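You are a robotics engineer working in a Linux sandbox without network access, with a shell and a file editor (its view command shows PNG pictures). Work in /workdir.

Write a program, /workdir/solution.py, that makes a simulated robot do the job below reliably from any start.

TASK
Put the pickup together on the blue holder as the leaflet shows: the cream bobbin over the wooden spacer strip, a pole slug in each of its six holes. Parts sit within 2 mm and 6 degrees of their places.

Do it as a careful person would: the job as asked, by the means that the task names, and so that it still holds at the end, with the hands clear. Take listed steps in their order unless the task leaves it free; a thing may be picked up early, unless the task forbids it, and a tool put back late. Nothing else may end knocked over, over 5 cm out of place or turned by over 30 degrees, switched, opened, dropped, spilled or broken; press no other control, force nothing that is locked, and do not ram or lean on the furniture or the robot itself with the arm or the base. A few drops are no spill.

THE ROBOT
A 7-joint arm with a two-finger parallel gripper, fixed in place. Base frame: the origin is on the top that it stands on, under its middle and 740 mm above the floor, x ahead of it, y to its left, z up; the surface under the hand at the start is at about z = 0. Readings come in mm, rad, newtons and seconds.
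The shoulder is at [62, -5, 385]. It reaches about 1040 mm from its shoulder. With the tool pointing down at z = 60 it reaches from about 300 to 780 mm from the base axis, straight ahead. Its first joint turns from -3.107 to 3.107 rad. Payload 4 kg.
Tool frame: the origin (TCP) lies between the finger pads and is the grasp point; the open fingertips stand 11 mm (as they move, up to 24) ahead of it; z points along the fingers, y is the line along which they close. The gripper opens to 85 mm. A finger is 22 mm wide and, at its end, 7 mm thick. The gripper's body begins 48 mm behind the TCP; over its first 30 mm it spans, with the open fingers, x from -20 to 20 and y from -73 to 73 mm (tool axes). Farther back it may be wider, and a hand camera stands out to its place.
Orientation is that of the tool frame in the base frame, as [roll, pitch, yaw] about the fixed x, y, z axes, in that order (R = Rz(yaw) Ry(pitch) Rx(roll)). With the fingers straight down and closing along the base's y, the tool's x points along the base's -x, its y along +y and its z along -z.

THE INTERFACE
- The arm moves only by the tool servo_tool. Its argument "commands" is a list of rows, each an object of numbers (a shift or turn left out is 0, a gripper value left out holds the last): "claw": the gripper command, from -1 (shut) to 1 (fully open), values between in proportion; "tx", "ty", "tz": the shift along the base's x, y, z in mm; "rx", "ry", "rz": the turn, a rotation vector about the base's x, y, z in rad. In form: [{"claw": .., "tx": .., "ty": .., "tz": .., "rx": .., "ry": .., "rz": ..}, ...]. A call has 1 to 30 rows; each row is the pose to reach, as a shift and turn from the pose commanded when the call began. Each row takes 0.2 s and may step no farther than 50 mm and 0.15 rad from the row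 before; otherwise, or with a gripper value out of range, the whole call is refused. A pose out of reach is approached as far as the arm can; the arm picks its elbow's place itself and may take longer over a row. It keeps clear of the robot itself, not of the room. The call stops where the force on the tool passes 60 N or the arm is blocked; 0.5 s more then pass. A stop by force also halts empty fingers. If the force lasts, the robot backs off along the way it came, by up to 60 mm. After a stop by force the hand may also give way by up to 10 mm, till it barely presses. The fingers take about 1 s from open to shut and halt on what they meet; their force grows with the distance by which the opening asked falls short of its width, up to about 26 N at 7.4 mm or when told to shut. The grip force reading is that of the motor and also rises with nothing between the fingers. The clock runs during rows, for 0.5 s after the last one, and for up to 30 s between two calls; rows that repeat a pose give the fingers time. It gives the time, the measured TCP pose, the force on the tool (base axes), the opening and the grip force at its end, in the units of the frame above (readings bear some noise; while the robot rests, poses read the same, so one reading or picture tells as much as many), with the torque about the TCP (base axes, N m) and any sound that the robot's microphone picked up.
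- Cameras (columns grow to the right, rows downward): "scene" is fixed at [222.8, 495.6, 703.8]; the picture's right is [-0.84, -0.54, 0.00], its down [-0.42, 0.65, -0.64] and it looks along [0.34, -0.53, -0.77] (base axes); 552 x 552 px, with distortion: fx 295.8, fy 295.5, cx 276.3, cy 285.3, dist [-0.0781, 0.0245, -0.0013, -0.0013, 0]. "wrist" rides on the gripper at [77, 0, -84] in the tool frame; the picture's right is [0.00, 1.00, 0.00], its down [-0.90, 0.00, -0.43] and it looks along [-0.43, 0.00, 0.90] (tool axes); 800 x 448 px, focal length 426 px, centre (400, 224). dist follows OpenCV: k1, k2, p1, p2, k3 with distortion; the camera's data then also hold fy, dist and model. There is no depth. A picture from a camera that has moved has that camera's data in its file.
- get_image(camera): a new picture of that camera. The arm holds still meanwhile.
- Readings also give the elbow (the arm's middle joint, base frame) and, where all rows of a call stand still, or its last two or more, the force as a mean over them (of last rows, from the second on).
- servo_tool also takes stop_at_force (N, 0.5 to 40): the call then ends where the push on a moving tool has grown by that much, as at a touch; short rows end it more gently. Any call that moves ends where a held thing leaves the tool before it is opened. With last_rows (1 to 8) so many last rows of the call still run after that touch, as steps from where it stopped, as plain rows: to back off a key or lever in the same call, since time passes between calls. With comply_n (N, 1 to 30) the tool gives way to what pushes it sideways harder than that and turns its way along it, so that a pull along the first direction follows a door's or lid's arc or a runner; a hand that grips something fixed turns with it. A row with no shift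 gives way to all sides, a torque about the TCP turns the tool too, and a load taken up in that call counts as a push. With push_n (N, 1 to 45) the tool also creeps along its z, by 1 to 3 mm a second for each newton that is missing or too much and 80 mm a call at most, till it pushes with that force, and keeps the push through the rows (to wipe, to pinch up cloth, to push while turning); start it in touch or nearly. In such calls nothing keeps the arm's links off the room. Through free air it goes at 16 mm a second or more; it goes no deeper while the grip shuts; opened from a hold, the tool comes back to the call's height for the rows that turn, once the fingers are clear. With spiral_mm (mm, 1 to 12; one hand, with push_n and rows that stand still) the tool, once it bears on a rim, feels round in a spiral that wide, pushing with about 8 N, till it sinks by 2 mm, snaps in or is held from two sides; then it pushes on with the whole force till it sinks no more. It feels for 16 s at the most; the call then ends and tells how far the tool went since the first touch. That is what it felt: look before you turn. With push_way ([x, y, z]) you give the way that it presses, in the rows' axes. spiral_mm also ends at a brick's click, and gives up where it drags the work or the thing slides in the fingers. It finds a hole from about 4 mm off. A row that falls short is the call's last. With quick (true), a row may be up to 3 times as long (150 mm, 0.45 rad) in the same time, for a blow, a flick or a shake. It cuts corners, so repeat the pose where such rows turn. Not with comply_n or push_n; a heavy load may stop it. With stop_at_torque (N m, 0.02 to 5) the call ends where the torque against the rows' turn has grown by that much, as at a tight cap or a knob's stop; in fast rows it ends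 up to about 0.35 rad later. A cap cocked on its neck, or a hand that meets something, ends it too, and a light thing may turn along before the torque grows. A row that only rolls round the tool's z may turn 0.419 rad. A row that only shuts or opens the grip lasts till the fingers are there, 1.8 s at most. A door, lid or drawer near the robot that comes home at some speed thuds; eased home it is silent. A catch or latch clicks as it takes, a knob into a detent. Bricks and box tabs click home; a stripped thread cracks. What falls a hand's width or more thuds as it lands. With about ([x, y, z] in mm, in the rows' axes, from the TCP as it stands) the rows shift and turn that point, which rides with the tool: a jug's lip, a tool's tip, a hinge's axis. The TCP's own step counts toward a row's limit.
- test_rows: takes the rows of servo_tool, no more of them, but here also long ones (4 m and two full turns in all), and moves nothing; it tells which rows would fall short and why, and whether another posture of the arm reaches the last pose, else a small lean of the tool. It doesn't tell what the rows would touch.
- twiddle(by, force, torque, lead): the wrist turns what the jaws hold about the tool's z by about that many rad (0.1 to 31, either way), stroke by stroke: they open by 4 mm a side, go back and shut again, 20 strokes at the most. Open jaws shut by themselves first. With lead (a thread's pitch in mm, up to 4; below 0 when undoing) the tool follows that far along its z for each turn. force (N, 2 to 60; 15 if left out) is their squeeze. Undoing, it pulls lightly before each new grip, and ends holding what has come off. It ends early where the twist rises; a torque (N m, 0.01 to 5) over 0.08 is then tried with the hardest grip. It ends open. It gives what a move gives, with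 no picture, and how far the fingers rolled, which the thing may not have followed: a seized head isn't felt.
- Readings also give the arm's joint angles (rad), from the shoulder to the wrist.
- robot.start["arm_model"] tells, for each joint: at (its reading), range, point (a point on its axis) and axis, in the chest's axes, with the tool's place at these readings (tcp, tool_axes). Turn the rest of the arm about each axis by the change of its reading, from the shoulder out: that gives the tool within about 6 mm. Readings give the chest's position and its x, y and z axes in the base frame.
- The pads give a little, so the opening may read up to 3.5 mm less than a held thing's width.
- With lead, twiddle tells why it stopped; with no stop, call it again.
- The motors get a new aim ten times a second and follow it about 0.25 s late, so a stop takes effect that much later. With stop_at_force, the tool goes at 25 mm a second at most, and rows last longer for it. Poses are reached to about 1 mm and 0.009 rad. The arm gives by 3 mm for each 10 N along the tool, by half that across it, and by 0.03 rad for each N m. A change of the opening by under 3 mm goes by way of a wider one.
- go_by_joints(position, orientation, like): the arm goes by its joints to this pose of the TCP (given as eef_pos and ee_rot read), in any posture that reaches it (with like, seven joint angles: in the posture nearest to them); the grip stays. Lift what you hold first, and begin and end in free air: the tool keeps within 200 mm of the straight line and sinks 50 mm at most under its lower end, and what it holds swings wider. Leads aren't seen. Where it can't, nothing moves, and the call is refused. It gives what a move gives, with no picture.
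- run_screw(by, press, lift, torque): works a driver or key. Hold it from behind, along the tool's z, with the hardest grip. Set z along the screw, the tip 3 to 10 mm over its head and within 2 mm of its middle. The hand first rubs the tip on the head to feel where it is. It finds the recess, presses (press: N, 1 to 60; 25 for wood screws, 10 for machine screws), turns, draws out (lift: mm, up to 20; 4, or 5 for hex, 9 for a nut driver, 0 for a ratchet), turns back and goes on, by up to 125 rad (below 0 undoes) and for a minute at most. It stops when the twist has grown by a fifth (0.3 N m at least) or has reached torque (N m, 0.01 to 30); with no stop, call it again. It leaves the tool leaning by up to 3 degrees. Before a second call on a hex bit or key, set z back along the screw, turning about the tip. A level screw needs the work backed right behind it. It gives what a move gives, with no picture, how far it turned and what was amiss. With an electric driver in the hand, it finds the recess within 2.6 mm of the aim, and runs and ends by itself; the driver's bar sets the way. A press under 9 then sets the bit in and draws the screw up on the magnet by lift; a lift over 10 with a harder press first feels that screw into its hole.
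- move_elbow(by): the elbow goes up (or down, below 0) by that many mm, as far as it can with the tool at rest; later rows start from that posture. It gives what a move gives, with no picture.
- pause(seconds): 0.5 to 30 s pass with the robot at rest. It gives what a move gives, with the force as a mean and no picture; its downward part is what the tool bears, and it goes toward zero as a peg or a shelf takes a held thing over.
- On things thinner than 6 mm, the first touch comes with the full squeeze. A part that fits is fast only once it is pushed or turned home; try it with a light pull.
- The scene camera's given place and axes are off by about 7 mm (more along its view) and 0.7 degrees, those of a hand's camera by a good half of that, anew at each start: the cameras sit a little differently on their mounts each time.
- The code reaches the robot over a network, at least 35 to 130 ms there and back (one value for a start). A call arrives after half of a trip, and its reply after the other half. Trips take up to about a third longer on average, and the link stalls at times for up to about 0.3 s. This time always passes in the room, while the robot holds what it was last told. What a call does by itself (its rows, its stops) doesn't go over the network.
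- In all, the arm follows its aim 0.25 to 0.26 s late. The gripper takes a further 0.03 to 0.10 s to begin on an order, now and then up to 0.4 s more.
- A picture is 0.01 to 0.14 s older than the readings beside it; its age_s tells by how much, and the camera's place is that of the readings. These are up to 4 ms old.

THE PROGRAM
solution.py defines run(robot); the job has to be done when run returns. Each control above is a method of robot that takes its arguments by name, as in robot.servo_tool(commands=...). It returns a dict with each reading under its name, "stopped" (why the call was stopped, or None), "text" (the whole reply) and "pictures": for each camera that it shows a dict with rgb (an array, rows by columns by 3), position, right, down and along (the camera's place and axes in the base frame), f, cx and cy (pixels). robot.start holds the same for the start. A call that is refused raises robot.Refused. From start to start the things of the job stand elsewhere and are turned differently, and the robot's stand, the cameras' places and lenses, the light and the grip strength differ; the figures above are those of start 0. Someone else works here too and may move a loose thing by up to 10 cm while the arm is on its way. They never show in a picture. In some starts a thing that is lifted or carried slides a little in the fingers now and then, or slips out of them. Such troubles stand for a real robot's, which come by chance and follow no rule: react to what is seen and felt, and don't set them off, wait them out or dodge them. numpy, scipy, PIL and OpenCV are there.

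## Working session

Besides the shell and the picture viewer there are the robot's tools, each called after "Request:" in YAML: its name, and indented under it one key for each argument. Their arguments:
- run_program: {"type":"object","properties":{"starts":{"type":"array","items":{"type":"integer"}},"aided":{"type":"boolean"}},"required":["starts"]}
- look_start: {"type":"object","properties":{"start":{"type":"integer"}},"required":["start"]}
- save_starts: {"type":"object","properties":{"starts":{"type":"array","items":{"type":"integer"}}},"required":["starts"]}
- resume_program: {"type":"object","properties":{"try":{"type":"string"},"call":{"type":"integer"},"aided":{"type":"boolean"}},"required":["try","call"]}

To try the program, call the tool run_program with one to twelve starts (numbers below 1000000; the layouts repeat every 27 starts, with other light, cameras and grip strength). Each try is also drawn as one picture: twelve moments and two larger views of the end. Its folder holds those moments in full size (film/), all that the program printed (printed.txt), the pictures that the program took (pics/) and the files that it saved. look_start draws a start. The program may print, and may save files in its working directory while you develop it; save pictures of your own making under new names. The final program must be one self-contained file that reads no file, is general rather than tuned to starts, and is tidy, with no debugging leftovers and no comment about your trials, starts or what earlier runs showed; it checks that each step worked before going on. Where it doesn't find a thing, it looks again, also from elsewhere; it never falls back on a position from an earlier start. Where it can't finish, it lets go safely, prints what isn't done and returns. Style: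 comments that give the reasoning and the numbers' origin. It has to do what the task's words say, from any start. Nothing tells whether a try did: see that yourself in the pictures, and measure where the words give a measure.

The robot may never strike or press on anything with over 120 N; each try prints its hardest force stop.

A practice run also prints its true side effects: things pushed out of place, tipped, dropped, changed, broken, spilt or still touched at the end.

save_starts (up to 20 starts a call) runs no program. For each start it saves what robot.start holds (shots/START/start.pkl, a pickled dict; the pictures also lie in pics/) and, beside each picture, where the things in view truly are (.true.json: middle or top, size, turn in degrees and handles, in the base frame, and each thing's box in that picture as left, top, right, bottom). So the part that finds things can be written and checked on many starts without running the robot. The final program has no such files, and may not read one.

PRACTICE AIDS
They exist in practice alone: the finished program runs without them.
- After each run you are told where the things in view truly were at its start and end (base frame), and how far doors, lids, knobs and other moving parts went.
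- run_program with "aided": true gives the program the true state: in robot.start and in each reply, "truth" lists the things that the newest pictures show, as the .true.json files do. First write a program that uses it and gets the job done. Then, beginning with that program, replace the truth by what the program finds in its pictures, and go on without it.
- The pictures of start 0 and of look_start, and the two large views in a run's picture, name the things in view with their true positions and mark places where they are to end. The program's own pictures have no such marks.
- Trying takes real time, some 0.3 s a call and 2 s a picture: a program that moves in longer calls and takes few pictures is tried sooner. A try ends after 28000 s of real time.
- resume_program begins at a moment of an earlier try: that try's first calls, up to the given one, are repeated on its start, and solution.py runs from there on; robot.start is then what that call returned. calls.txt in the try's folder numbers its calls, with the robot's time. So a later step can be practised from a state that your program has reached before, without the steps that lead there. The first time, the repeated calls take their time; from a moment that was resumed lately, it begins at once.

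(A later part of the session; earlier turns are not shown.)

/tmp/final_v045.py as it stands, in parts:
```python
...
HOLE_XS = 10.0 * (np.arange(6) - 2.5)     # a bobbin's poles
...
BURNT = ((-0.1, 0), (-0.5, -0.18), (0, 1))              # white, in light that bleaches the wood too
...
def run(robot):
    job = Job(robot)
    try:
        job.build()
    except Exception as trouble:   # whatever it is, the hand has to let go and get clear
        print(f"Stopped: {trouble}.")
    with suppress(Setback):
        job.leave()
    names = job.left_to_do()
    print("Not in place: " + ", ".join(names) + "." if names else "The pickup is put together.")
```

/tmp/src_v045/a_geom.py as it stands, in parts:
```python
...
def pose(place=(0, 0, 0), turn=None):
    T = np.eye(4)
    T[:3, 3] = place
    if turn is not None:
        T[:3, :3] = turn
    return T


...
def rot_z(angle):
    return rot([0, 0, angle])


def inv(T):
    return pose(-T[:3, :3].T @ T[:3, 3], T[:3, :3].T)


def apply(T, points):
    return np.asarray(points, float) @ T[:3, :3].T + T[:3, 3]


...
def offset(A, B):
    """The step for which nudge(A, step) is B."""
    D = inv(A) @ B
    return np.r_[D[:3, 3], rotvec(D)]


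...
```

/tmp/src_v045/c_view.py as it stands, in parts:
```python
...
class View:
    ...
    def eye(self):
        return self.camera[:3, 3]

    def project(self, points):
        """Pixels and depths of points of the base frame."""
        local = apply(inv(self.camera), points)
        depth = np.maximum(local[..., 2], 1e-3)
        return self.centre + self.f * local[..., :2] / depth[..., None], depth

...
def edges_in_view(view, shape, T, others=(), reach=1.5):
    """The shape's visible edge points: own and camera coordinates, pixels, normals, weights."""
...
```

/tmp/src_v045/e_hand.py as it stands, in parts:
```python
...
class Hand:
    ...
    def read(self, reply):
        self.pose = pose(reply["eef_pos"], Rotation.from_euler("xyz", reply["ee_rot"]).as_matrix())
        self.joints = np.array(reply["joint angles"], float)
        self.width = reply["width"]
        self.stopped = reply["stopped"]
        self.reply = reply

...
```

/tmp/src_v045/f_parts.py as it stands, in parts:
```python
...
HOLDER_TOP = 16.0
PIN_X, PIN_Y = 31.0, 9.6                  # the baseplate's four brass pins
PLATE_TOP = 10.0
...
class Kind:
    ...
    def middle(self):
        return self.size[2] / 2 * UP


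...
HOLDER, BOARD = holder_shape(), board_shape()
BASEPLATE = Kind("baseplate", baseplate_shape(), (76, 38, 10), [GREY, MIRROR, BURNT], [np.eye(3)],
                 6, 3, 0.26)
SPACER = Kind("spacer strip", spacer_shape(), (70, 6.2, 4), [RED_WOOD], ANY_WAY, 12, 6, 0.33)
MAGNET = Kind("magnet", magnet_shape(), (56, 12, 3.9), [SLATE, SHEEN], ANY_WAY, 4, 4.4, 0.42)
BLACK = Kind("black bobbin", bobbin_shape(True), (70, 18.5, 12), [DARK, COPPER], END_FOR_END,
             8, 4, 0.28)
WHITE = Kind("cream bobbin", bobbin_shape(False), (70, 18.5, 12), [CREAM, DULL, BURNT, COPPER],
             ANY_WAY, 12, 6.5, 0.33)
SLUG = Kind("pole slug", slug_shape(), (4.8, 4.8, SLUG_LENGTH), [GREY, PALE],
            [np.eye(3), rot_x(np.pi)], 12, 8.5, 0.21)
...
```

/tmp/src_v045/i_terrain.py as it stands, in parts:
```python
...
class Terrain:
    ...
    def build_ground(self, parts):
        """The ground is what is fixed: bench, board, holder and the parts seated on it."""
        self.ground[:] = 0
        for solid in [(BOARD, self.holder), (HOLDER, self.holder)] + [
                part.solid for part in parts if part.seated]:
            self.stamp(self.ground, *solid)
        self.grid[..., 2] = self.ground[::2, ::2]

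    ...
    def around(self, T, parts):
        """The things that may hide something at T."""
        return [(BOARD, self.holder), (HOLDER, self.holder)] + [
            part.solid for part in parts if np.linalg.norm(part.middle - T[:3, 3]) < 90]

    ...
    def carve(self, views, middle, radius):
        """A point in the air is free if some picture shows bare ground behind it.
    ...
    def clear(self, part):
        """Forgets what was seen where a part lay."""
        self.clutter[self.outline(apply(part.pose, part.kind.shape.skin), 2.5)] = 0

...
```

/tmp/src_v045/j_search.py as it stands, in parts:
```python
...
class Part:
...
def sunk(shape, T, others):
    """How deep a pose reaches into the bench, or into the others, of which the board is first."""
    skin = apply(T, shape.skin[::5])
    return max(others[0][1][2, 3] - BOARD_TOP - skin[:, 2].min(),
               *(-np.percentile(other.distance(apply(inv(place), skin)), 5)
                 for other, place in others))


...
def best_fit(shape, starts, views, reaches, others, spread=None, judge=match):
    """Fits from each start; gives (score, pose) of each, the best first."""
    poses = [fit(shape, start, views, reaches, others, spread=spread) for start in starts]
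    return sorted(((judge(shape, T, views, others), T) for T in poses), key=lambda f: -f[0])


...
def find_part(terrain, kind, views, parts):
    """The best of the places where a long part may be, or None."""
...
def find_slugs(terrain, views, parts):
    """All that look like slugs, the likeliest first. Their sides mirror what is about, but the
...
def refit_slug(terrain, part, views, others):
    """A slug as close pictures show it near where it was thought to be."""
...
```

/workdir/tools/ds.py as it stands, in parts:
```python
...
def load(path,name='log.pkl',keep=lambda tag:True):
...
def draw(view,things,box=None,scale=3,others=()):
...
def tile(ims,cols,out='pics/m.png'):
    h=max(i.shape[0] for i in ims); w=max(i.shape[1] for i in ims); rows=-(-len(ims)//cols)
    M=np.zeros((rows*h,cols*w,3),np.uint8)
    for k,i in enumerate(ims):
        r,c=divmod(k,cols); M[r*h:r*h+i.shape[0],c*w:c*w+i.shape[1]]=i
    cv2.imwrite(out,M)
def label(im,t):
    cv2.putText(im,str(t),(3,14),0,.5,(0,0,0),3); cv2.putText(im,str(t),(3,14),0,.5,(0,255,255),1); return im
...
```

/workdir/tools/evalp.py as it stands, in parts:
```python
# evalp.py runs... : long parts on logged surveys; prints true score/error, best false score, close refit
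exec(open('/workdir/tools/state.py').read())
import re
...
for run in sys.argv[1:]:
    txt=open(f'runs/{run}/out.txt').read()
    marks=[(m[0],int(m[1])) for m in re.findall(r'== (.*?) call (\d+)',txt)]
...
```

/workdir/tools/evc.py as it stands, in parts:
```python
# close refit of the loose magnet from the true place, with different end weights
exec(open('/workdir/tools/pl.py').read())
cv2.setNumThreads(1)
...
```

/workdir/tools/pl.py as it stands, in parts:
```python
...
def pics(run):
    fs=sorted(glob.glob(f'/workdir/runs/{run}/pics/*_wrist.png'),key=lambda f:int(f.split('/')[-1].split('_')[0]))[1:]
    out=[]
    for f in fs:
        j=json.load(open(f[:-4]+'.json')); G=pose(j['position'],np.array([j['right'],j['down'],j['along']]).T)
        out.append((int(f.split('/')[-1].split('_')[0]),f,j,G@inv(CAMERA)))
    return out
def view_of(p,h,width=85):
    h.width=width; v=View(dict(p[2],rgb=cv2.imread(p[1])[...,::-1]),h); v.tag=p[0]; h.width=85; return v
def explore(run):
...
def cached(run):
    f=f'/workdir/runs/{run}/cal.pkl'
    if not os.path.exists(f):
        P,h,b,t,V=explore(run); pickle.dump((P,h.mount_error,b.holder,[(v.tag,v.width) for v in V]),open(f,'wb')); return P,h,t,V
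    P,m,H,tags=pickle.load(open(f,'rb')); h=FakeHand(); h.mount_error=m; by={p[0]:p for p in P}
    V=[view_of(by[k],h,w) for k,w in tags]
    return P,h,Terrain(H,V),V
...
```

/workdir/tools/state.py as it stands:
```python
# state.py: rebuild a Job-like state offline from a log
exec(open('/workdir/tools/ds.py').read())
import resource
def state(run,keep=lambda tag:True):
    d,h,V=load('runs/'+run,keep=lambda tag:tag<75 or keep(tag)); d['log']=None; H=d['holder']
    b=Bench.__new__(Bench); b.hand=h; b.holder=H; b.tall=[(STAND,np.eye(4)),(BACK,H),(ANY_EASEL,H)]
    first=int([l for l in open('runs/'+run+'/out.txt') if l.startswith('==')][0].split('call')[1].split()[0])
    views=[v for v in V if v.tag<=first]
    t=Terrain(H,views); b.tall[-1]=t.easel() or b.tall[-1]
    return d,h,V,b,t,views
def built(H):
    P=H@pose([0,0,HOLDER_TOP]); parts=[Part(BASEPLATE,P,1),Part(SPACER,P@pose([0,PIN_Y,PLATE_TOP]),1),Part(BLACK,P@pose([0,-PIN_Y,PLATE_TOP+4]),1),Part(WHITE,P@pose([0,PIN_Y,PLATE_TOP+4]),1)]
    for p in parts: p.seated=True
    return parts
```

View /workdir/runs/045_start1022/film.png

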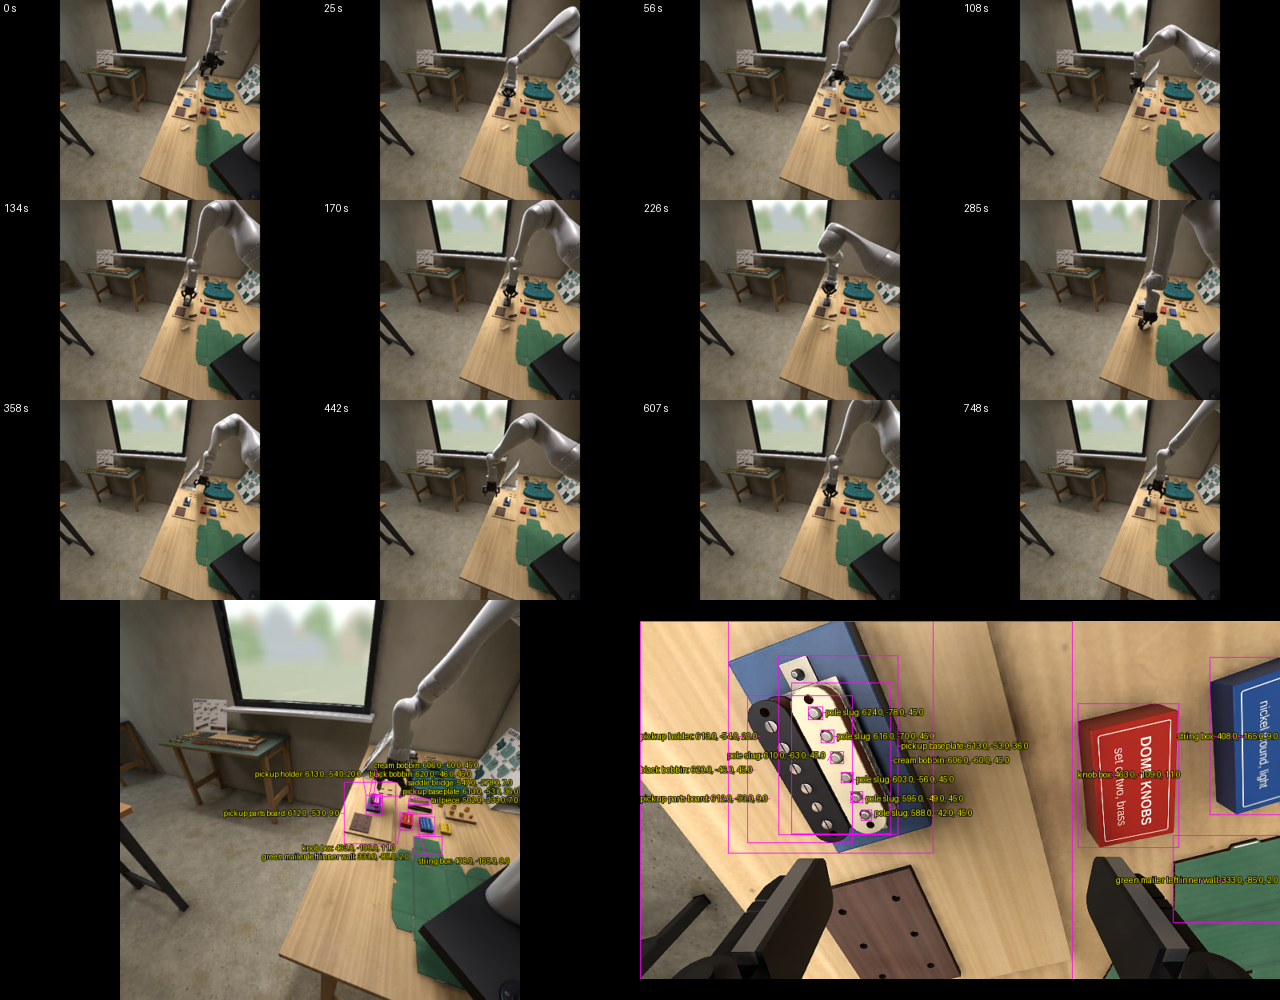

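View /workdir/pics/hid.png

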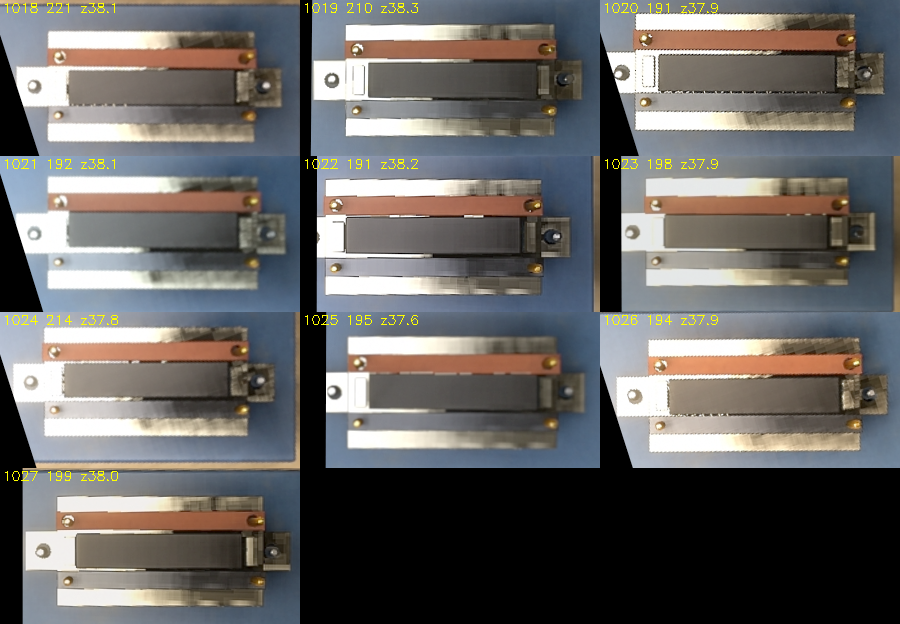

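```bash
cd /workdir && cat > /tmp/h.py <<'E'
exec(open('/workdir/tools/pl.py').read())
run=sys.argv[1]
P,h,b,t,V=explore(run); H=b.holder; print(H.round(2), offset(np.eye(4),h.mount_error))
parts=[(BASEPLATE.shape,H@pose([0,0,HOLDER_TOP])),(BLACK.shape,H@pose([0,-PIN_Y,HOLDER_TOP+14])),(WHITE.shape,H@pose([0,PIN_Y,HOLDER_TOP+14]))]
for p in P[26:]:
    e=np.array(p[2]['position'])
    if np.linalg.norm(e-H[:3,3])>260: continue
    v=view_of(p,h,40 if apply(p[3],[0,0,24])[2]<75 else 85)
    s,T=best_fit(HOLDER,[H],[v],(5,4,3,2,1.5,1.5),parts[:1],[2,2,0.02,1e-4,1e-4,0.02])[0]
    n=len(edges_in_view(v,HOLDER,T,parts[:1])[0])
    if s>0.45 and n>70:
        o=offset(H,T); print(p[0],f'{s:.2f}',n,o[:2].round(1),np.degrees(o[5]).round(1),'tip',apply(inv(H)@p[3],[0,0,24]).round())
E
timeout 500 python3 /tmp/h.py 045_start1022
```

```text
[[ -0.71  -0.71  -0.   612.21]
 [  0.71  -0.71   0.   -53.3 ]
 [ -0.     0.     1.     8.94]
 [  0.     0.     0.     1.  ]] [-0.42  2.15  8.56 -0.    0.    0.  ]
76 0.51 91 [-0.3 -0.5] -0.8 tip [-96. -52.  59.]
92 0.58 98 [0.7 0.2] -0.0 tip [ 2.  2. 40.]
95 0.68 93 [0.2 0. ] 0.1 tip [-1. -0. 31.]
97 0.64 93 [0.3 0. ] 0.1 tip [ 1. -0. 30.]
99 0.68 92 [0.1 0.1] 0.1 tip [ 0.  1. 30.]
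102 0.69 88 [ 0.2 -0.2] 0.0 tip [ 0. -1. 20.]
109 0.69 119 [ 0.3 -0.4] -0.1 tip [ 44. -76.  65.]
111 0.85 88 [ 0.6 -0.9] 0.1 tip [46.  0. 79.]
114 0.76 161 [ 0.  -0.3] 0.1 tip [35. 47. 67.]
116 0.72 78 [-0.5 -0.4] -0.1 tip [-95. -11.  55.]
118 0.61 89 [-0.2  0.5] 0.1 tip [-96.  62.  68.]
134 0.57 113 [0.3 0.1] 0.1 tip [ 0.  7. 48.]
136 0.55 129 [0.4 0.3] -0.0 tip [ 1. 10. 43.]
138 0.57 132 [ 0.3 -0.1] -0.0 tip [-0.  9. 42.]
140 0.54 132 [ 0.7 -0.3] 0.0 tip [ 1.  9. 41.]
143 0.54 129 [ 0.4 -0.1] 0.1 tip [-0. 10. 25.]
149 0.67 122 [ 0.2 -0.3] -0.1 tip [ 43. -66.  72.]
151 0.86 90 [0.1 0.2] 0.0 tip [45.  7. 86.]
153 0.72 160 [ 0.3 -0.1] 0.2 tip [36. 57. 73.]
156 0.67 108 [0.7 0.1] -0.0 tip [-74. 105.  36.]
158 0.59 83 [ 0.4 -0.5] 0.0 tip [-58. 155.  50.]
174 0.60 124 [ 0.5 -0.3] -0.2 tip [-1. -1. 45.]
176 0.62 120 [ 0.4 -0.1] -0.1 tip [-0.  0. 36.]
178 0.61 120 [0.3 0. ] -0.1 tip [-0.  0. 35.]
180 0.56 118 [ 0.6 -0.1] -0.1 tip [-0.  0. 34.]
184 0.58 116 [0.5 0.1] 0.1 tip [-0.  0. 30.]
189 0.57 120 [ 0.3 -0.3] -0.0 tip [ 44. -76.  71.]
191 0.84 88 [ 0.1 -0.2] 0.0 tip [47. -1. 85.]
193 0.77 163 [ 0.2 -0.1] 0.1 tip [34. 46. 75.]
200 0.60 118 [ 0.1 -0.1] 0.0 tip [-1. -2. 29.]
225 0.56 149 [0.6 0. ] 0.1 tip [-2. -2. 48.]
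227 0.54 145 [0.5 0.4] 0.1 tip [ 0. -2. 41.]
229 0.55 144 [0.4 0.1] 0.1 tip [ 0. -2. 40.]
231 0.57 144 [0.3 0.1] 0.1 tip [ 0. -2. 40.]
234 0.60 133 [0.3 0.1] 0.3 tip [-0. -3. 27.]
240 0.66 136 [0.1 0. ] 0.1 tip [-17.  80.  72.]
242 0.88 95 [ 0.4 -0.3] 0.0 tip [-44.   7.  93.]
244 0.65 167 [ 0.4 -0.8] 0.1 tip [-36. -54.  83.]
263 0.51 158 [-0.1 -0.2] 0.1 tip [-2. 10. 49.]
265 0.57 154 [0.4 0.3] 0.1 tip [ 1.  9. 43.]
267 0.63 153 [0.5 0.3] 0.0 tip [-0. 10. 41.]
269 0.64 152 [0.5 0.3] 0.1 tip [ 0.  9. 40.]
273 0.60 146 [0.4 0.1] 0.1 tip [-1. 10. 24.]
278 0.67 125 [ 0.2 -0. ] 0.0 tip [-19. 100.  72.]
280 0.82 88 [ 0.2 -0.2] 0.2 tip [-46.  23.  93.]
286 0.67 76 [-0.1 -0. ] 0.1 tip [-99. -76.  62.]
288 0.65 82 [0.1 0.2] 0.1 tip [-102. -102.   55.]
301 0.54 134 [ 0.4 -0. ] 0.2 tip [-20.   8.  60.]
303 0.53 134 [ 1.1 -0.6] 0.1 tip [-19.  10.  53.]
305 0.54 132 [ 0.8 -0.1] 0.1 tip [-20.   9.  52.]
307 0.54 132 [0.6 0. ] 0.1 tip [-20.   9.  52.]
311 0.50 130 [0.7 0. ] 0.2 tip [-19.   9.  42.]
317 0.56 175 [ 0.1 -0.1] -0.0 tip [  9. -38.  84.]
319 0.90 117 [0.5 0.3] -0.0 tip [20. 25. 94.]
321 0.64 173 [ 0.1 -0.2] 0.1 tip [15. 85. 81.]
343 0.58 137 [ 0.6 -0.2] -0.1 tip [-8.  9. 60.]
345 0.55 138 [ 0.8 -0.1] -0.1 tip [-6. 11. 52.]
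347 0.57 137 [ 0.6 -0.2] 0.0 tip [-7.  9. 51.]
349 0.53 137 [0.5 0. ] 0.0 tip [-7.  9. 50.]
352 0.55 135 [0.7 0.2] 0.2 tip [-7.  9. 41.]
358 0.58 169 [-0.  -0.1] -0.1 tip [ 19. -36.  83.]
361 0.88 105 [0.1 0. ] -0.0 tip [30. 24. 93.]
363 0.61 143 [ 0.3 -0.4] 0.0 tip [27. 85. 82.]
367 0.61 105 [0.5 0.2] 0.0 tip [ 82. -83.  56.]
383 0.61 116 [ 0.2 -0. ] -0.0 tip [ 3.  9. 60.]
385 0.59 115 [ 0.5 -0.1] -0.1 tip [ 3. 10. 52.]
387 0.56 115 [ 0.5 -0. ] 0.1 tip [ 3.  8. 51.]
389 0.57 114 [ 0.5 -0. ] 0.0 tip [ 2. 10. 50.]
392 0.57 132 [ 0.4 -0.1] -0.2 tip [ 2. 10. 42.]
398 0.57 166 [ 0.5 -0.5] -0.0 tip [ 30. -39.  83.]
400 0.90 92 [ 0.2 -0.1] 0.0 tip [40. 26. 95.]
402 0.60 131 [ 0.4 -0.2] 0.2 tip [37. 85. 81.]
407 0.53 137 [0.2 0.3] -0.0 tip [ 47. -90.  56.]
409 0.79 78 [ 0.2 -0. ] 0.1 tip [ 46. -26.  43.]
422 0.65 112 [-0.  -0.2] -0.1 tip [12.  9. 59.]
424 0.59 111 [ 0.3 -0.3] -0.1 tip [10.  8. 55.]
426 0.58 111 [ 0.5 -0.1] -0.1 tip [11.  8. 54.]
428 0.58 112 [ 0.7 -0.2] -0.1 tip [11.  9. 53.]
432 0.61 109 [0.5 0.1] 0.0 tip [10.  9. 42.]
438 0.49 148 [ 1.  -0.3] 0.0 tip [ 40. -38.  82.]
440 0.89 86 [-0.  -0.1] -0.0 tip [51. 23. 94.]
442 0.64 116 [ 0.4 -0.1] 0.1 tip [47. 84. 82.]
463 0.52 173 [ 0.7 -0.7] -0.0 tip [-13. -47.  63.]
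465 0.85 120 [-0.3  0.4] -0.1 tip [-2. 16. 77.]
467 0.65 119 [ 0.5 -0.4] 0.2 tip [-1. 74. 61.]
484 0.51 128 [-1.2 -0.7] 0.4 tip [ 50. -38.  85.]
488 0.68 102 [-2.3  0.1] 0.5 tip [58. 86. 81.]
490 0.84 86 [-1.4 -0.5] 0.5 tip [ 40.  -5. 115.]
492 0.60 135 [-2.5  0.7] 0.2 tip [  3.  59. 118.]
500 0.66 155 [-1.3 -0.5] 0.5 tip [  4. -62. 116.]
505 0.61 88 [-1.4 -0.2] -0.1 tip [  42. -112.   52.]
507 0.46 108 [-1.9 -0.2] 0.3 tip [ 41. -51.  43.]
520 0.61 110 [-0.1  0.6] 0.4 tip [20.  9. 60.]
522 0.57 109 [-0.1 -0.2] 0.3 tip [20. 10. 53.]
524 0.63 108 [-0.4 -0.5] 0.4 tip [19. 10. 52.]
526 0.63 109 [-0.3 -0.5] 0.4 tip [19.  9. 51.]
529 0.65 84 [-0.3 -0.4] 0.4 tip [19. 10. 41.]
536 0.53 128 [-1.9  0.4] 0.6 tip [ 49. -37.  84.]
538 0.88 82 [-1.8 -0.3] 0.4 tip [55. 23. 94.]
540 0.62 103 [-1.6 -0.2] 0.5 tip [57. 86. 82.]
560 0.64 85 [-1.5 -0.7] 0.7 tip [74. 51. 14.]
562 0.62 79 [-1.4 -0.4] 0.6 tip [76. 50.  6.]
564 0.67 76 [-1.3 -0.6] 0.6 tip [75. 49.  0.]
579 0.53 158 [-1.3 -0.7] 0.4 tip [82. 49. 22.]
581 0.50 159 [-1.6 -0.7] 0.4 tip [81. 49. 21.]
584 0.65 153 [-1.1 -0.5] 0.5 tip [81. 49. 10.]
599 0.52 102 [-0.9 -0.7] 0.6 tip [92. 49. 54.]
601 0.68 111 [-1.8 -1.2] 0.8 tip [153.  39.  62.]
617 0.73 87 [ 0.4 -0.2] 0.5 tip [30.  9. 60.]
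619 0.72 85 [-0.8 -0.2] 0.5 tip [30.  9. 53.]
621 0.70 85 [ 0.  -0.1] 0.5 tip [29.  9. 52.]
623 0.72 84 [-1.3 -0.5] 0.4 tip [30.  9. 52.]
626 0.72 82 [-0.8 -0.3] 0.4 tip [30.  9. 41.]
632 0.46 114 [-2.6 -0.2] -0.2 tip [ 58. -40.  85.]
636 0.69 97 [-1.8 -0.6] 0.6 tip [66. 85. 81.]
640 0.89 88 [-2.7  0.3] 0.4 tip [47.  9. 91.]
642 0.66 161 [-2.2 -0.4] 0.4 tip [33. 53. 84.]
```

```bash
cd /workdir && cat > /tmp/h2.py <<'E'
exec(open('/workdir/tools/pl.py').read())
run='045_start1022'
P=pics(run); H=pose([612.2,-53.3,8.7],rot_z(np.radians(135)))
ims=[]
for p in P:
    if 444<=p[0]<=500:
        print(p[0],apply(inv(H)@p[3],[0,0,24]).round(1),(inv(H)@p[3])[:3,1].round(2),(inv(H)@p[3])[:3,2].round(2))
        if 463<=p[0]<=488: ims.append(label(cv2.imread(p[1]),p[0]))
tile(ims[:8],2)
E
timeout 100 python3 /tmp/h2.py; sed -n 380,430p runs/045_start1022/calls.txt | tr '\n' ';'
```

```text
444 [-84.7 179.4  43. ] [-0.3   0.95  0.  ] [-0.  0. -1.]
446 [-72.8 240.6  53.1] [-0.3   0.96  0.  ] [-0.11 -0.03 -0.99]
448 [-76.2 297.8  39.8] [-0.  1.  0.] [-0.  0. -1.]
450 [-24.  224.  118.1] [-0.  1.  0.] [ 0.  0. -1.]
452 [-57.3 285.7 116.6] [-0.  1. -0.] [ 0. -0. -1.]
454 [-128.6  285.3  117.2] [-0.  1.  0.] [ 0.  0. -1.]
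456 [-161.8  223.5  116.2] [-0.  1.  0.] [ 0.  0. -1.]
458 [-128.9  165.6  114.8] [-0.  1. -0.] [-0. -0. -1.]
461 [-56.7 164.3 116.8] [-0.  1. -0.] [-0. -0. -1.]
463 [-12.6 -46.5  63.3] [-0.3   0.96  0.  ] [ 0.    0.01 -1.  ]
465 [-2.2 15.6 77. ] [-0.3   0.96 -0.  ] [-0.12 -0.04 -0.99]
467 [-1.3 74.1 61.6] [ 0.  1. -0.] [ 0. -0. -1.]
471 [-49.2   1.3  26.4] [-0.01  1.   -0.  ] [-0. -0. -1.]
473 [-51.4   0.7  25.4] [-0.01  1.   -0.  ] [-0. -0. -1.]
476 [-50.8  -0.7  17.2] [-0.01  1.   -0.  ] [-0. -0. -1.]
484 [ 49.9 -37.9  85.2] [-0.31  0.95 -0.  ] [-0. -0. -1.]
486 [60.7 24.8 93. ] [-0.31  0.95 -0.  ] [-0.11 -0.04 -0.99]
488 [57.7 86.  81. ] [-0.01  1.    0.  ] [ 0.  0. -1.]
490 [ 40.1  -4.5 115.5] [-0.01  1.    0.  ] [ 0.  0. -1.]
492 [  2.5  59.  117.8] [-0.01  1.    0.  ] [ 0.  0. -1.]
494 [-65.4  55.2 117.3] [-0.01  1.   -0.  ] [-0. -0. -1.]
496 [-100.7   -3.8  118.7] [-0.01  1.    0.  ] [ 0.  0. -1.]
498 [-65.2 -64.1 114.2] [-0.01  1.   -0.  ] [-0. -0. -1.]
500 [  4.  -62.3 116.1] [-0.01  1.   -0.  ] [-0. -0. -1.]
380 455.5 s get_image;381 456.8 s servo_tool;382 457.8 s servo_tool;383 461.3 s servo_tool;384 461.4 s get_image;385 462.3 s servo_tool;386 462.4 s get_image;387 463.4 s servo_tool;388 463.5 s get_image;389 464.4 s servo_tool;390 464.5 s get_image;391 465.4 s servo_tool;392 468.0 s servo_tool;393 468.2 s get_image;394 469.0 s servo_tool;395 470.4 s servo_tool;396 471.8 s servo_tool;397 473.7 s servo_tool;398 475.0 s servo_tool;399 475.1 s get_image;400 476.1 s servo_tool;401 476.3 s get_image;402 477.6 s servo_tool;403 477.7 s get_image;404 479.6 s servo_tool;405 479.8 s get_image;406 480.8 s servo_tool;407 481.0 s get_image;408 482.2 s servo_tool;409 482.4 s get_image;410 483.9 s servo_tool;411 484.0 s get_image;412 485.1 s servo_tool;413 485.2 s get_image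;414 486.3 s servo_tool;415 486.4 s get_image;416 487.5 s servo_tool;417 487.6 s get_image;418 488.7 s servo_tool;419 488.9 s get_image;420 490.1 s servo_tool;421 490.2 s get_image;422 505.0 s servo_tool;423 505.1 s get_image;424 506.2 s servo_tool;425 506.3 s get_image;426 507.6 s servo_tool;427 507.7 s get_image;428 532.2 s servo_tool;429 533.8 s servo_tool;430 533.9 s get_image;
```

View /workdir/pics/m.png

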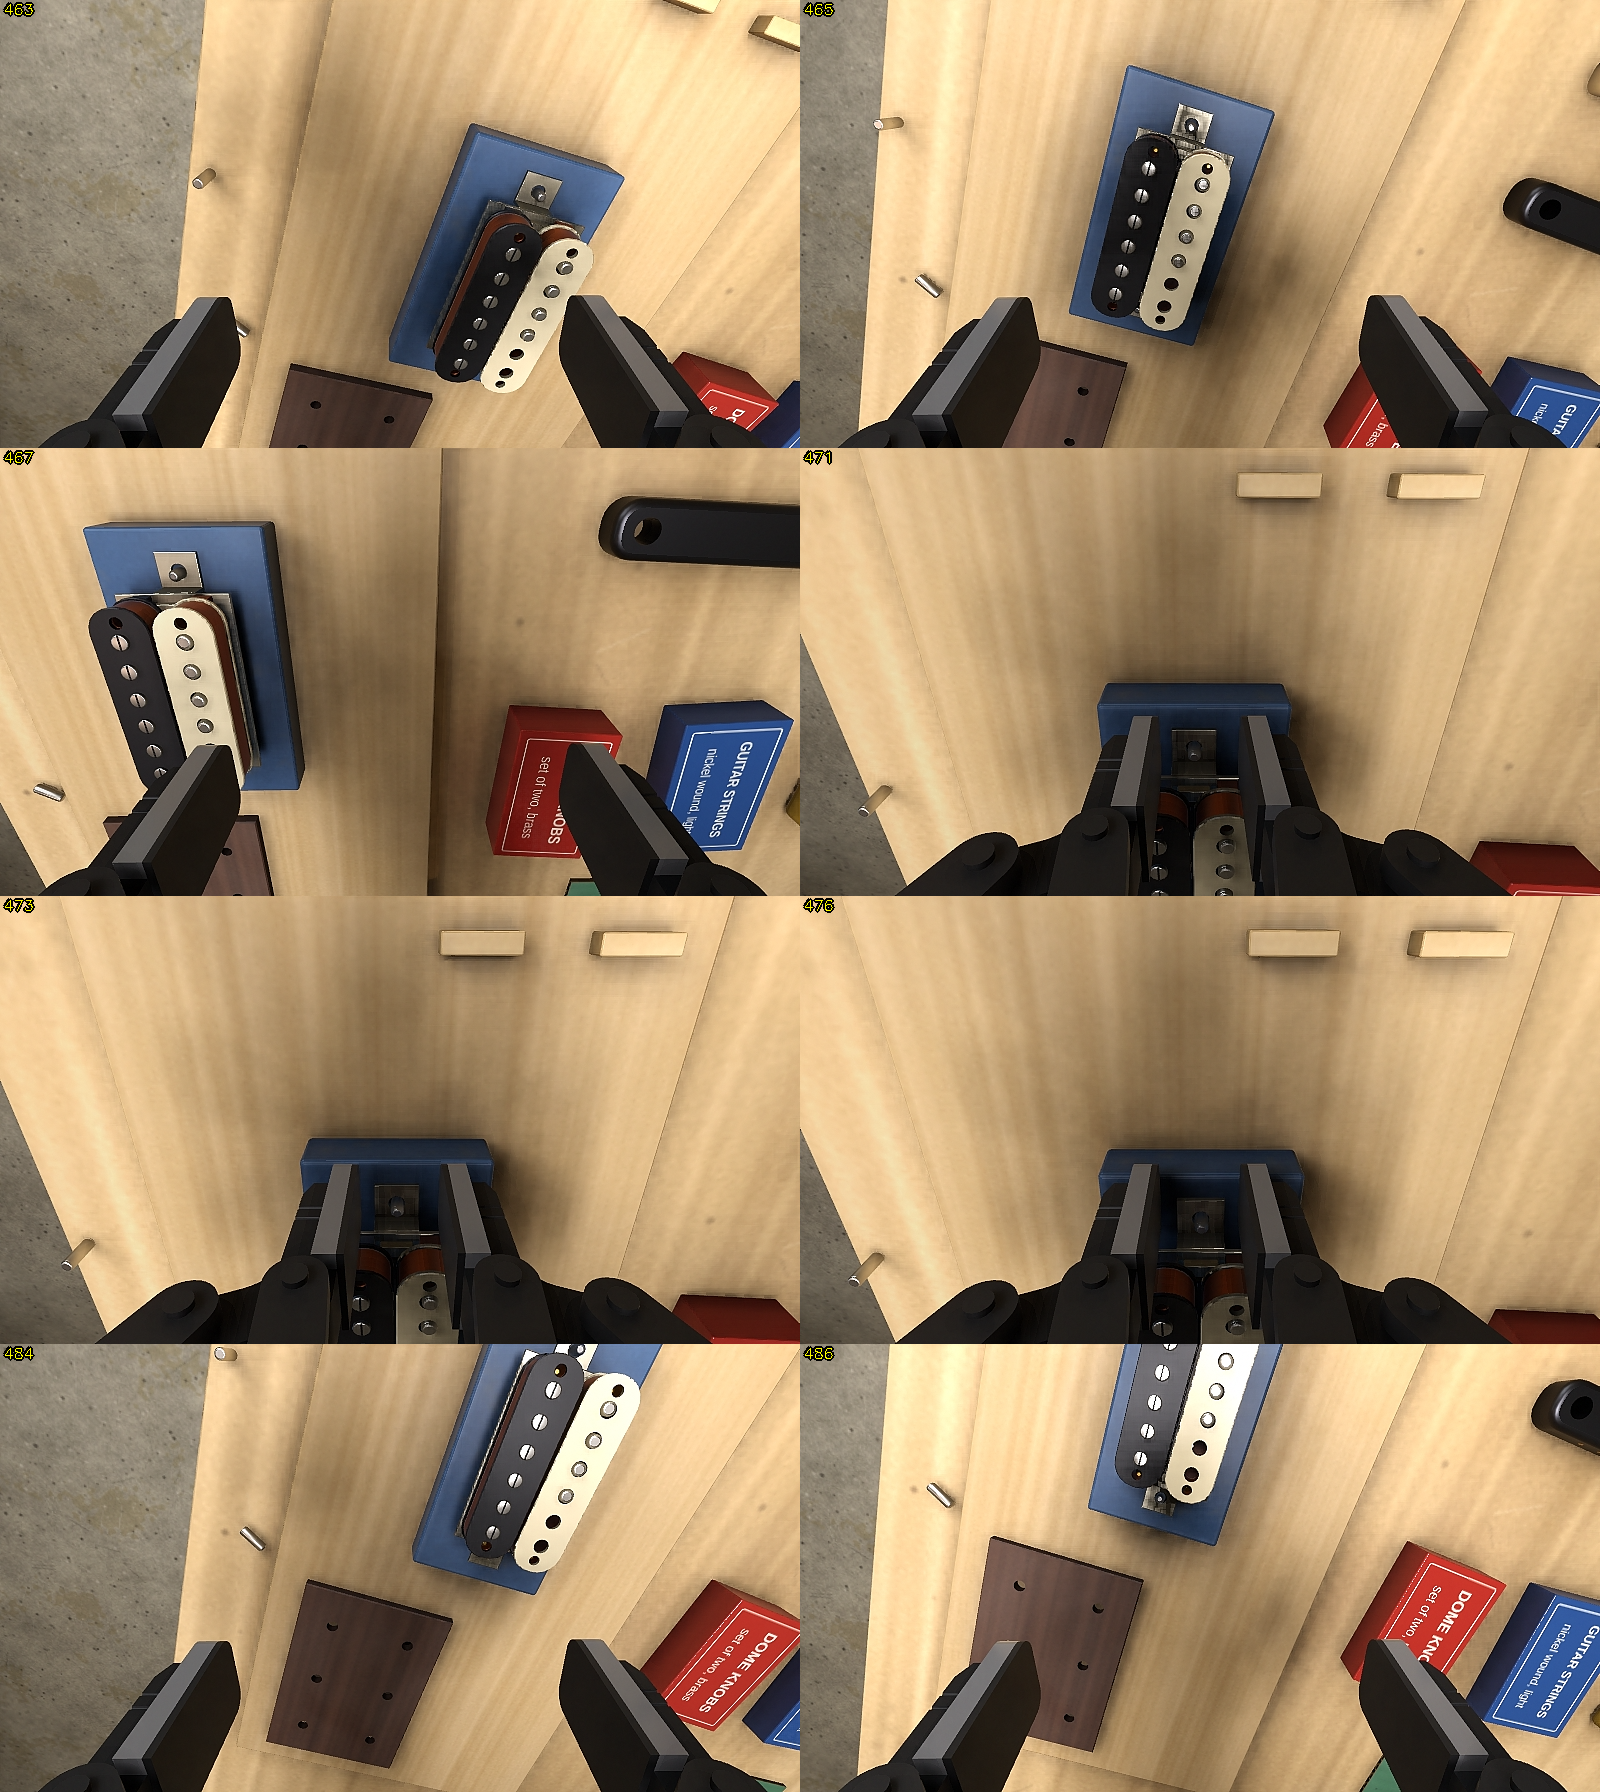

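```bash
cd /workdir && cat > /tmp/h3.py <<'E'
exec(open('/workdir/tools/pl.py').read())
run='045_start1022'
P,h,t,V=cached(run); H=t.holder; by={p[0]:p for p in P}
def built(H):
    P=H@pose([0,0,HOLDER_TOP]); parts=[Part(BASEPLATE,P,1),Part(SPACER,P@pose([0,PIN_Y,PLATE_TOP]),1),Part(BLACK,P@pose([0,-PIN_Y,PLATE_TOP+4]),1),Part(WHITE,P@pose([0,PIN_Y,PLATE_TOP+4]),1)]
    for p in parts: p.seated=True
    return parts
print('survey')
parts=[]
for kind in (BASEPLATE,BLACK,WHITE,SPACER,MAGNET): parts.append(find_part(t,kind,V,parts))
S=find_slugs(t,V,parts)
for s in S: print(round(s.score,2),apply(inv(H),s.middle).round(1),s.middle.round(),s.lies)
for p in parts: t.clear(p)
parts=built(H); t.build_ground(parts)
W=[view_of(by[k],h) for k in (450,452,454,456,458,461)]
t.carve(W,H[:3,3],700)
print('search')
C=[view_of(by[k],h) for k in (463,465,467)]
ims=[]
for s in find_slugs(t,W,parts):
    print(round(s.score,2),apply(inv(H),s.middle).round(1),s.lies,(inv(H)@s.pose)[:3,2].round(2))
    if np.linalg.norm(s.middle-H[:3,3])<70:
        f=refit_slug(t,s,C,t.around(s.pose,parts)); print('  close',round(f.score,2),apply(inv(H),f.middle).round(1),(inv(H)@f.pose)[:3,2].round(2),sunk(SLUG.shape,f.pose,t.around(s.pose,parts)))
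        ims+=[draw(v,[(SLUG.shape,f.pose)],(v.project(f.middle)[0],(110,90)),4) for v in C]
if ims: tile(ims,3)
E
timeout 500 python3 /tmp/h3.py
```

```text
survey
0.7 [-222.3   95.2   -1.8] [ 702. -278.    7.] False
0.7 [-51.9 -77.8   7.3] [704. -35.  16.] False
0.55 [ 38.  -98.1  -2.2] [655.  43.   7.] False
0.52 [   4.5 -103.    -1.9] [682.  23.   7.] False
0.45 [  75.4 -104.    -7. ] [632.  74.   2.] True
0.23 [-118.5  224.7   -4.1] [ 537. -296.    5.] False
0.18 [  -1.7 -126.    -2.1] [702.  35.   7.] False
0.17 [141.2 219.4  -5.5] [ 357. -109.    3.] True
0.16 [-117.4  204.2   -3.2] [ 551. -281.    6.] False
0.15 [-106.2  184.2   -3.6] [ 557. -259.    5.] False
search
0.27 [-45.4   0.4  17.1] True [ 0.07 -1.   -0.  ]
  close 0.31 [-45.1   0.3  17.6] [-0.02 -1.    0.  ] 0.7813423261265019
0.26 [-37.4  -3.9  22.9] True [ 0.04 -1.    0.  ]
  close 0.22 [-37.7  -3.6  24.4] [ 0.03 -1.    0.  ] -0.1983558692702701
0.16 [128.8 220.4  -1.8] False [ 0. -0.  1.]
0.16 [-107.4  184.1   -4. ] False [-0. -0.  1.]
0.16 [-107.8  194.3   -4. ] False [-0.  0.  1.]
```

View /workdir/pics/m.png

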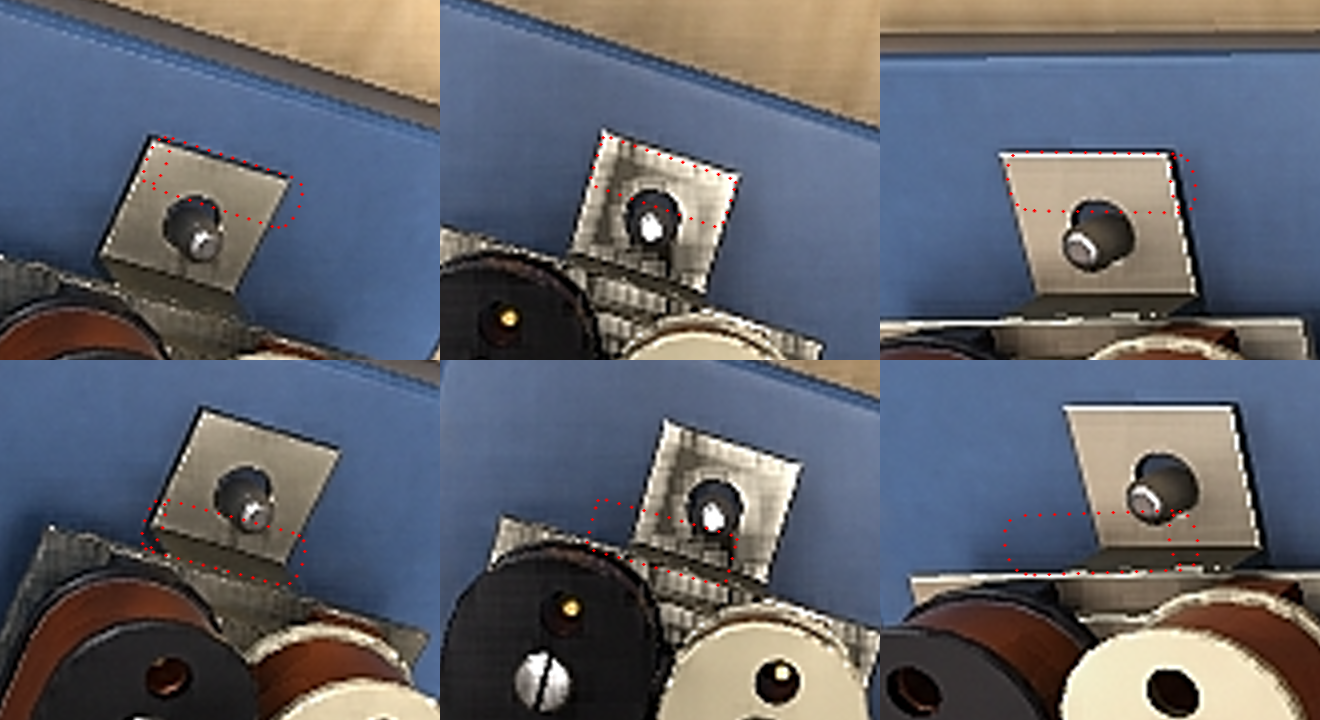

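```bash
cd /workdir && cat tools/evs.py; ls runs | awk -F_ '{print $1}' | sort | uniq -c | tr '\n' ' '; ls runs/*/log.pkl | wc -l
```

```text
# the magnet's slot, full and empty
exec(open('/workdir/tools/pl.py').read())
cv2.setNumThreads(1)
for run in sys.argv[1:]:
    P,h,t,V=cached(run); H=t.holder
    E=close_of(P,h,apply(H,[0,9.6,28]),after=112)
    for name,S in (('SEAT',seat_views(P,h,H)),('EMPTY',E)):
        if not S or run=='036_start1014' and name=='SEAT': continue
        B=H@pose([0,0,16]); m=Part(MAGNET,B@pose([0,0,10]),1); B=best_fit(BASEPLATE.shape,[B],S,(6,4,3,2,1.5,1.5),[m.solid],[0.7,0.7,0.02,2e-4,2e-4,0.01])[0][1]
        st=[Part(BASEPLATE,B,1),Part(SPACER,B@pose([0,PIN_Y,10]),1)]
        for p in st: p.seated=True
        t.build_ground(st); m.pose=B@pose([0,0,10]); ot=t.around(m.pose,st); q=refit_part(t,m,S,ot); o=offset(m.pose,q.pose)
        pts=apply(m.pose,[(x,y,3.9) for x in range(-20,21,5) for y in (-2,2)]); T=np.array([tints_at(t,v,pts,[]) for v in S])
        print(run[-8:],S[0].tag,name,f'{q.score:.2f} e {np.hypot(*o[:2]):.1f} m {match(MAGNET.shape,q.pose,S,ot):.2f} col',np.nanmean(suits(MAGNET.tints,T),1),np.nanmedian(T[...,2],1),flush=True)
      1 002       1 004       1 005       1 006       1 007       1 008       1 009       1 010       1 011       3 012       3 013       1 014       1 015       2 016       1 017       1 018       1 019       1 020       4 021       2 022       1 023       6 024       9 025       1 026       9 027       9 029       9 030       8 031       9 032       9 033       9 034       9 035       9 036       9 042       9 043       6 044      10 045 101
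```

```bash
cd /workdir
cat > tools/evf.py <<'E'
# evf.py runs... : false slugs on the finished pickup (unaided runs or dev logs)
exec(open('/workdir/tools/state.py').read())
cv2.setNumThreads(1)
for run in sys.argv[1:]:
    txt=open(f'runs/{run}/out.txt').read()
    if 'put together' not in txt and 'last cream' not in txt: continue
    d=pickle.load(open(f'runs/{run}/log.pkl','rb')); tags=[l['tag'] for l in d['log']]; del d
    d,h,V,b,t,views=state(run,lambda tag:tag>=tags[-45]); H=t.holder
    W=[v for v in V if v.tag>=tags[-45] and v.width>80 and np.linalg.norm(v.eye-H[:3,3])<300]
    parts=built(H); C=W[-3:]
    now=best_fit(WHITE.shape,[parts[-1].pose],C,(6,4,3,2,1.5,1.5),[],[0.7,0.7,0.02,2e-4,2e-4,0.01])[0][1]
    M=now@inv(parts[-1].pose)
    for x in HOLE_XS:
        s=Part(SLUG,parts[3].pose@pose([x,0,0]),1); s.seated=s.placed=True; parts.append(s)
    for p in parts: p.pose=M@p.pose
    t.build_ground(parts); t.carve(W,H[:3,3],700)
    keep=t.on_bench.copy(); t.on_bench=keep&(np.linalg.norm((t.grid-H[:3,3])[...,:2],axis=2)<85)
    line=f'{run} {len(W)}'
    for s in find_slugs(t,W[:-3] if len(W)>7 else W,parts):
        f=refit_slug(t,s,C,t.around(s.pose,parts))
        line+=f' | {s.score:.2f}>{f.score:.2f} {"L" if s.lies else "S"}'+str(apply(inv(H),f.middle).round().astype(int).tolist()).replace(' ','')
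    print(line,flush=True)
E
R=$(ls runs | grep -E '^0(32|33|34|42|43|44)_'); A=$(echo "$R" | awk 'NR%2'); B=$(echo "$R" | awk 'NR%2==0')
(for r in $A; do timeout 100 python3 tools/evf.py $r; done > /tmp/f1.txt 2>&1 &) ; for r in $B; do timeout 100 python3 tools/evf.py $r; done > /tmp/f2.txt 2>&1; sleep 20; sort /tmp/f1.txt /tmp/f2.txt
```

```text
Still running in the background as job /tmp/bash_jobs.1000/914b536045cd (pid 10478).
```

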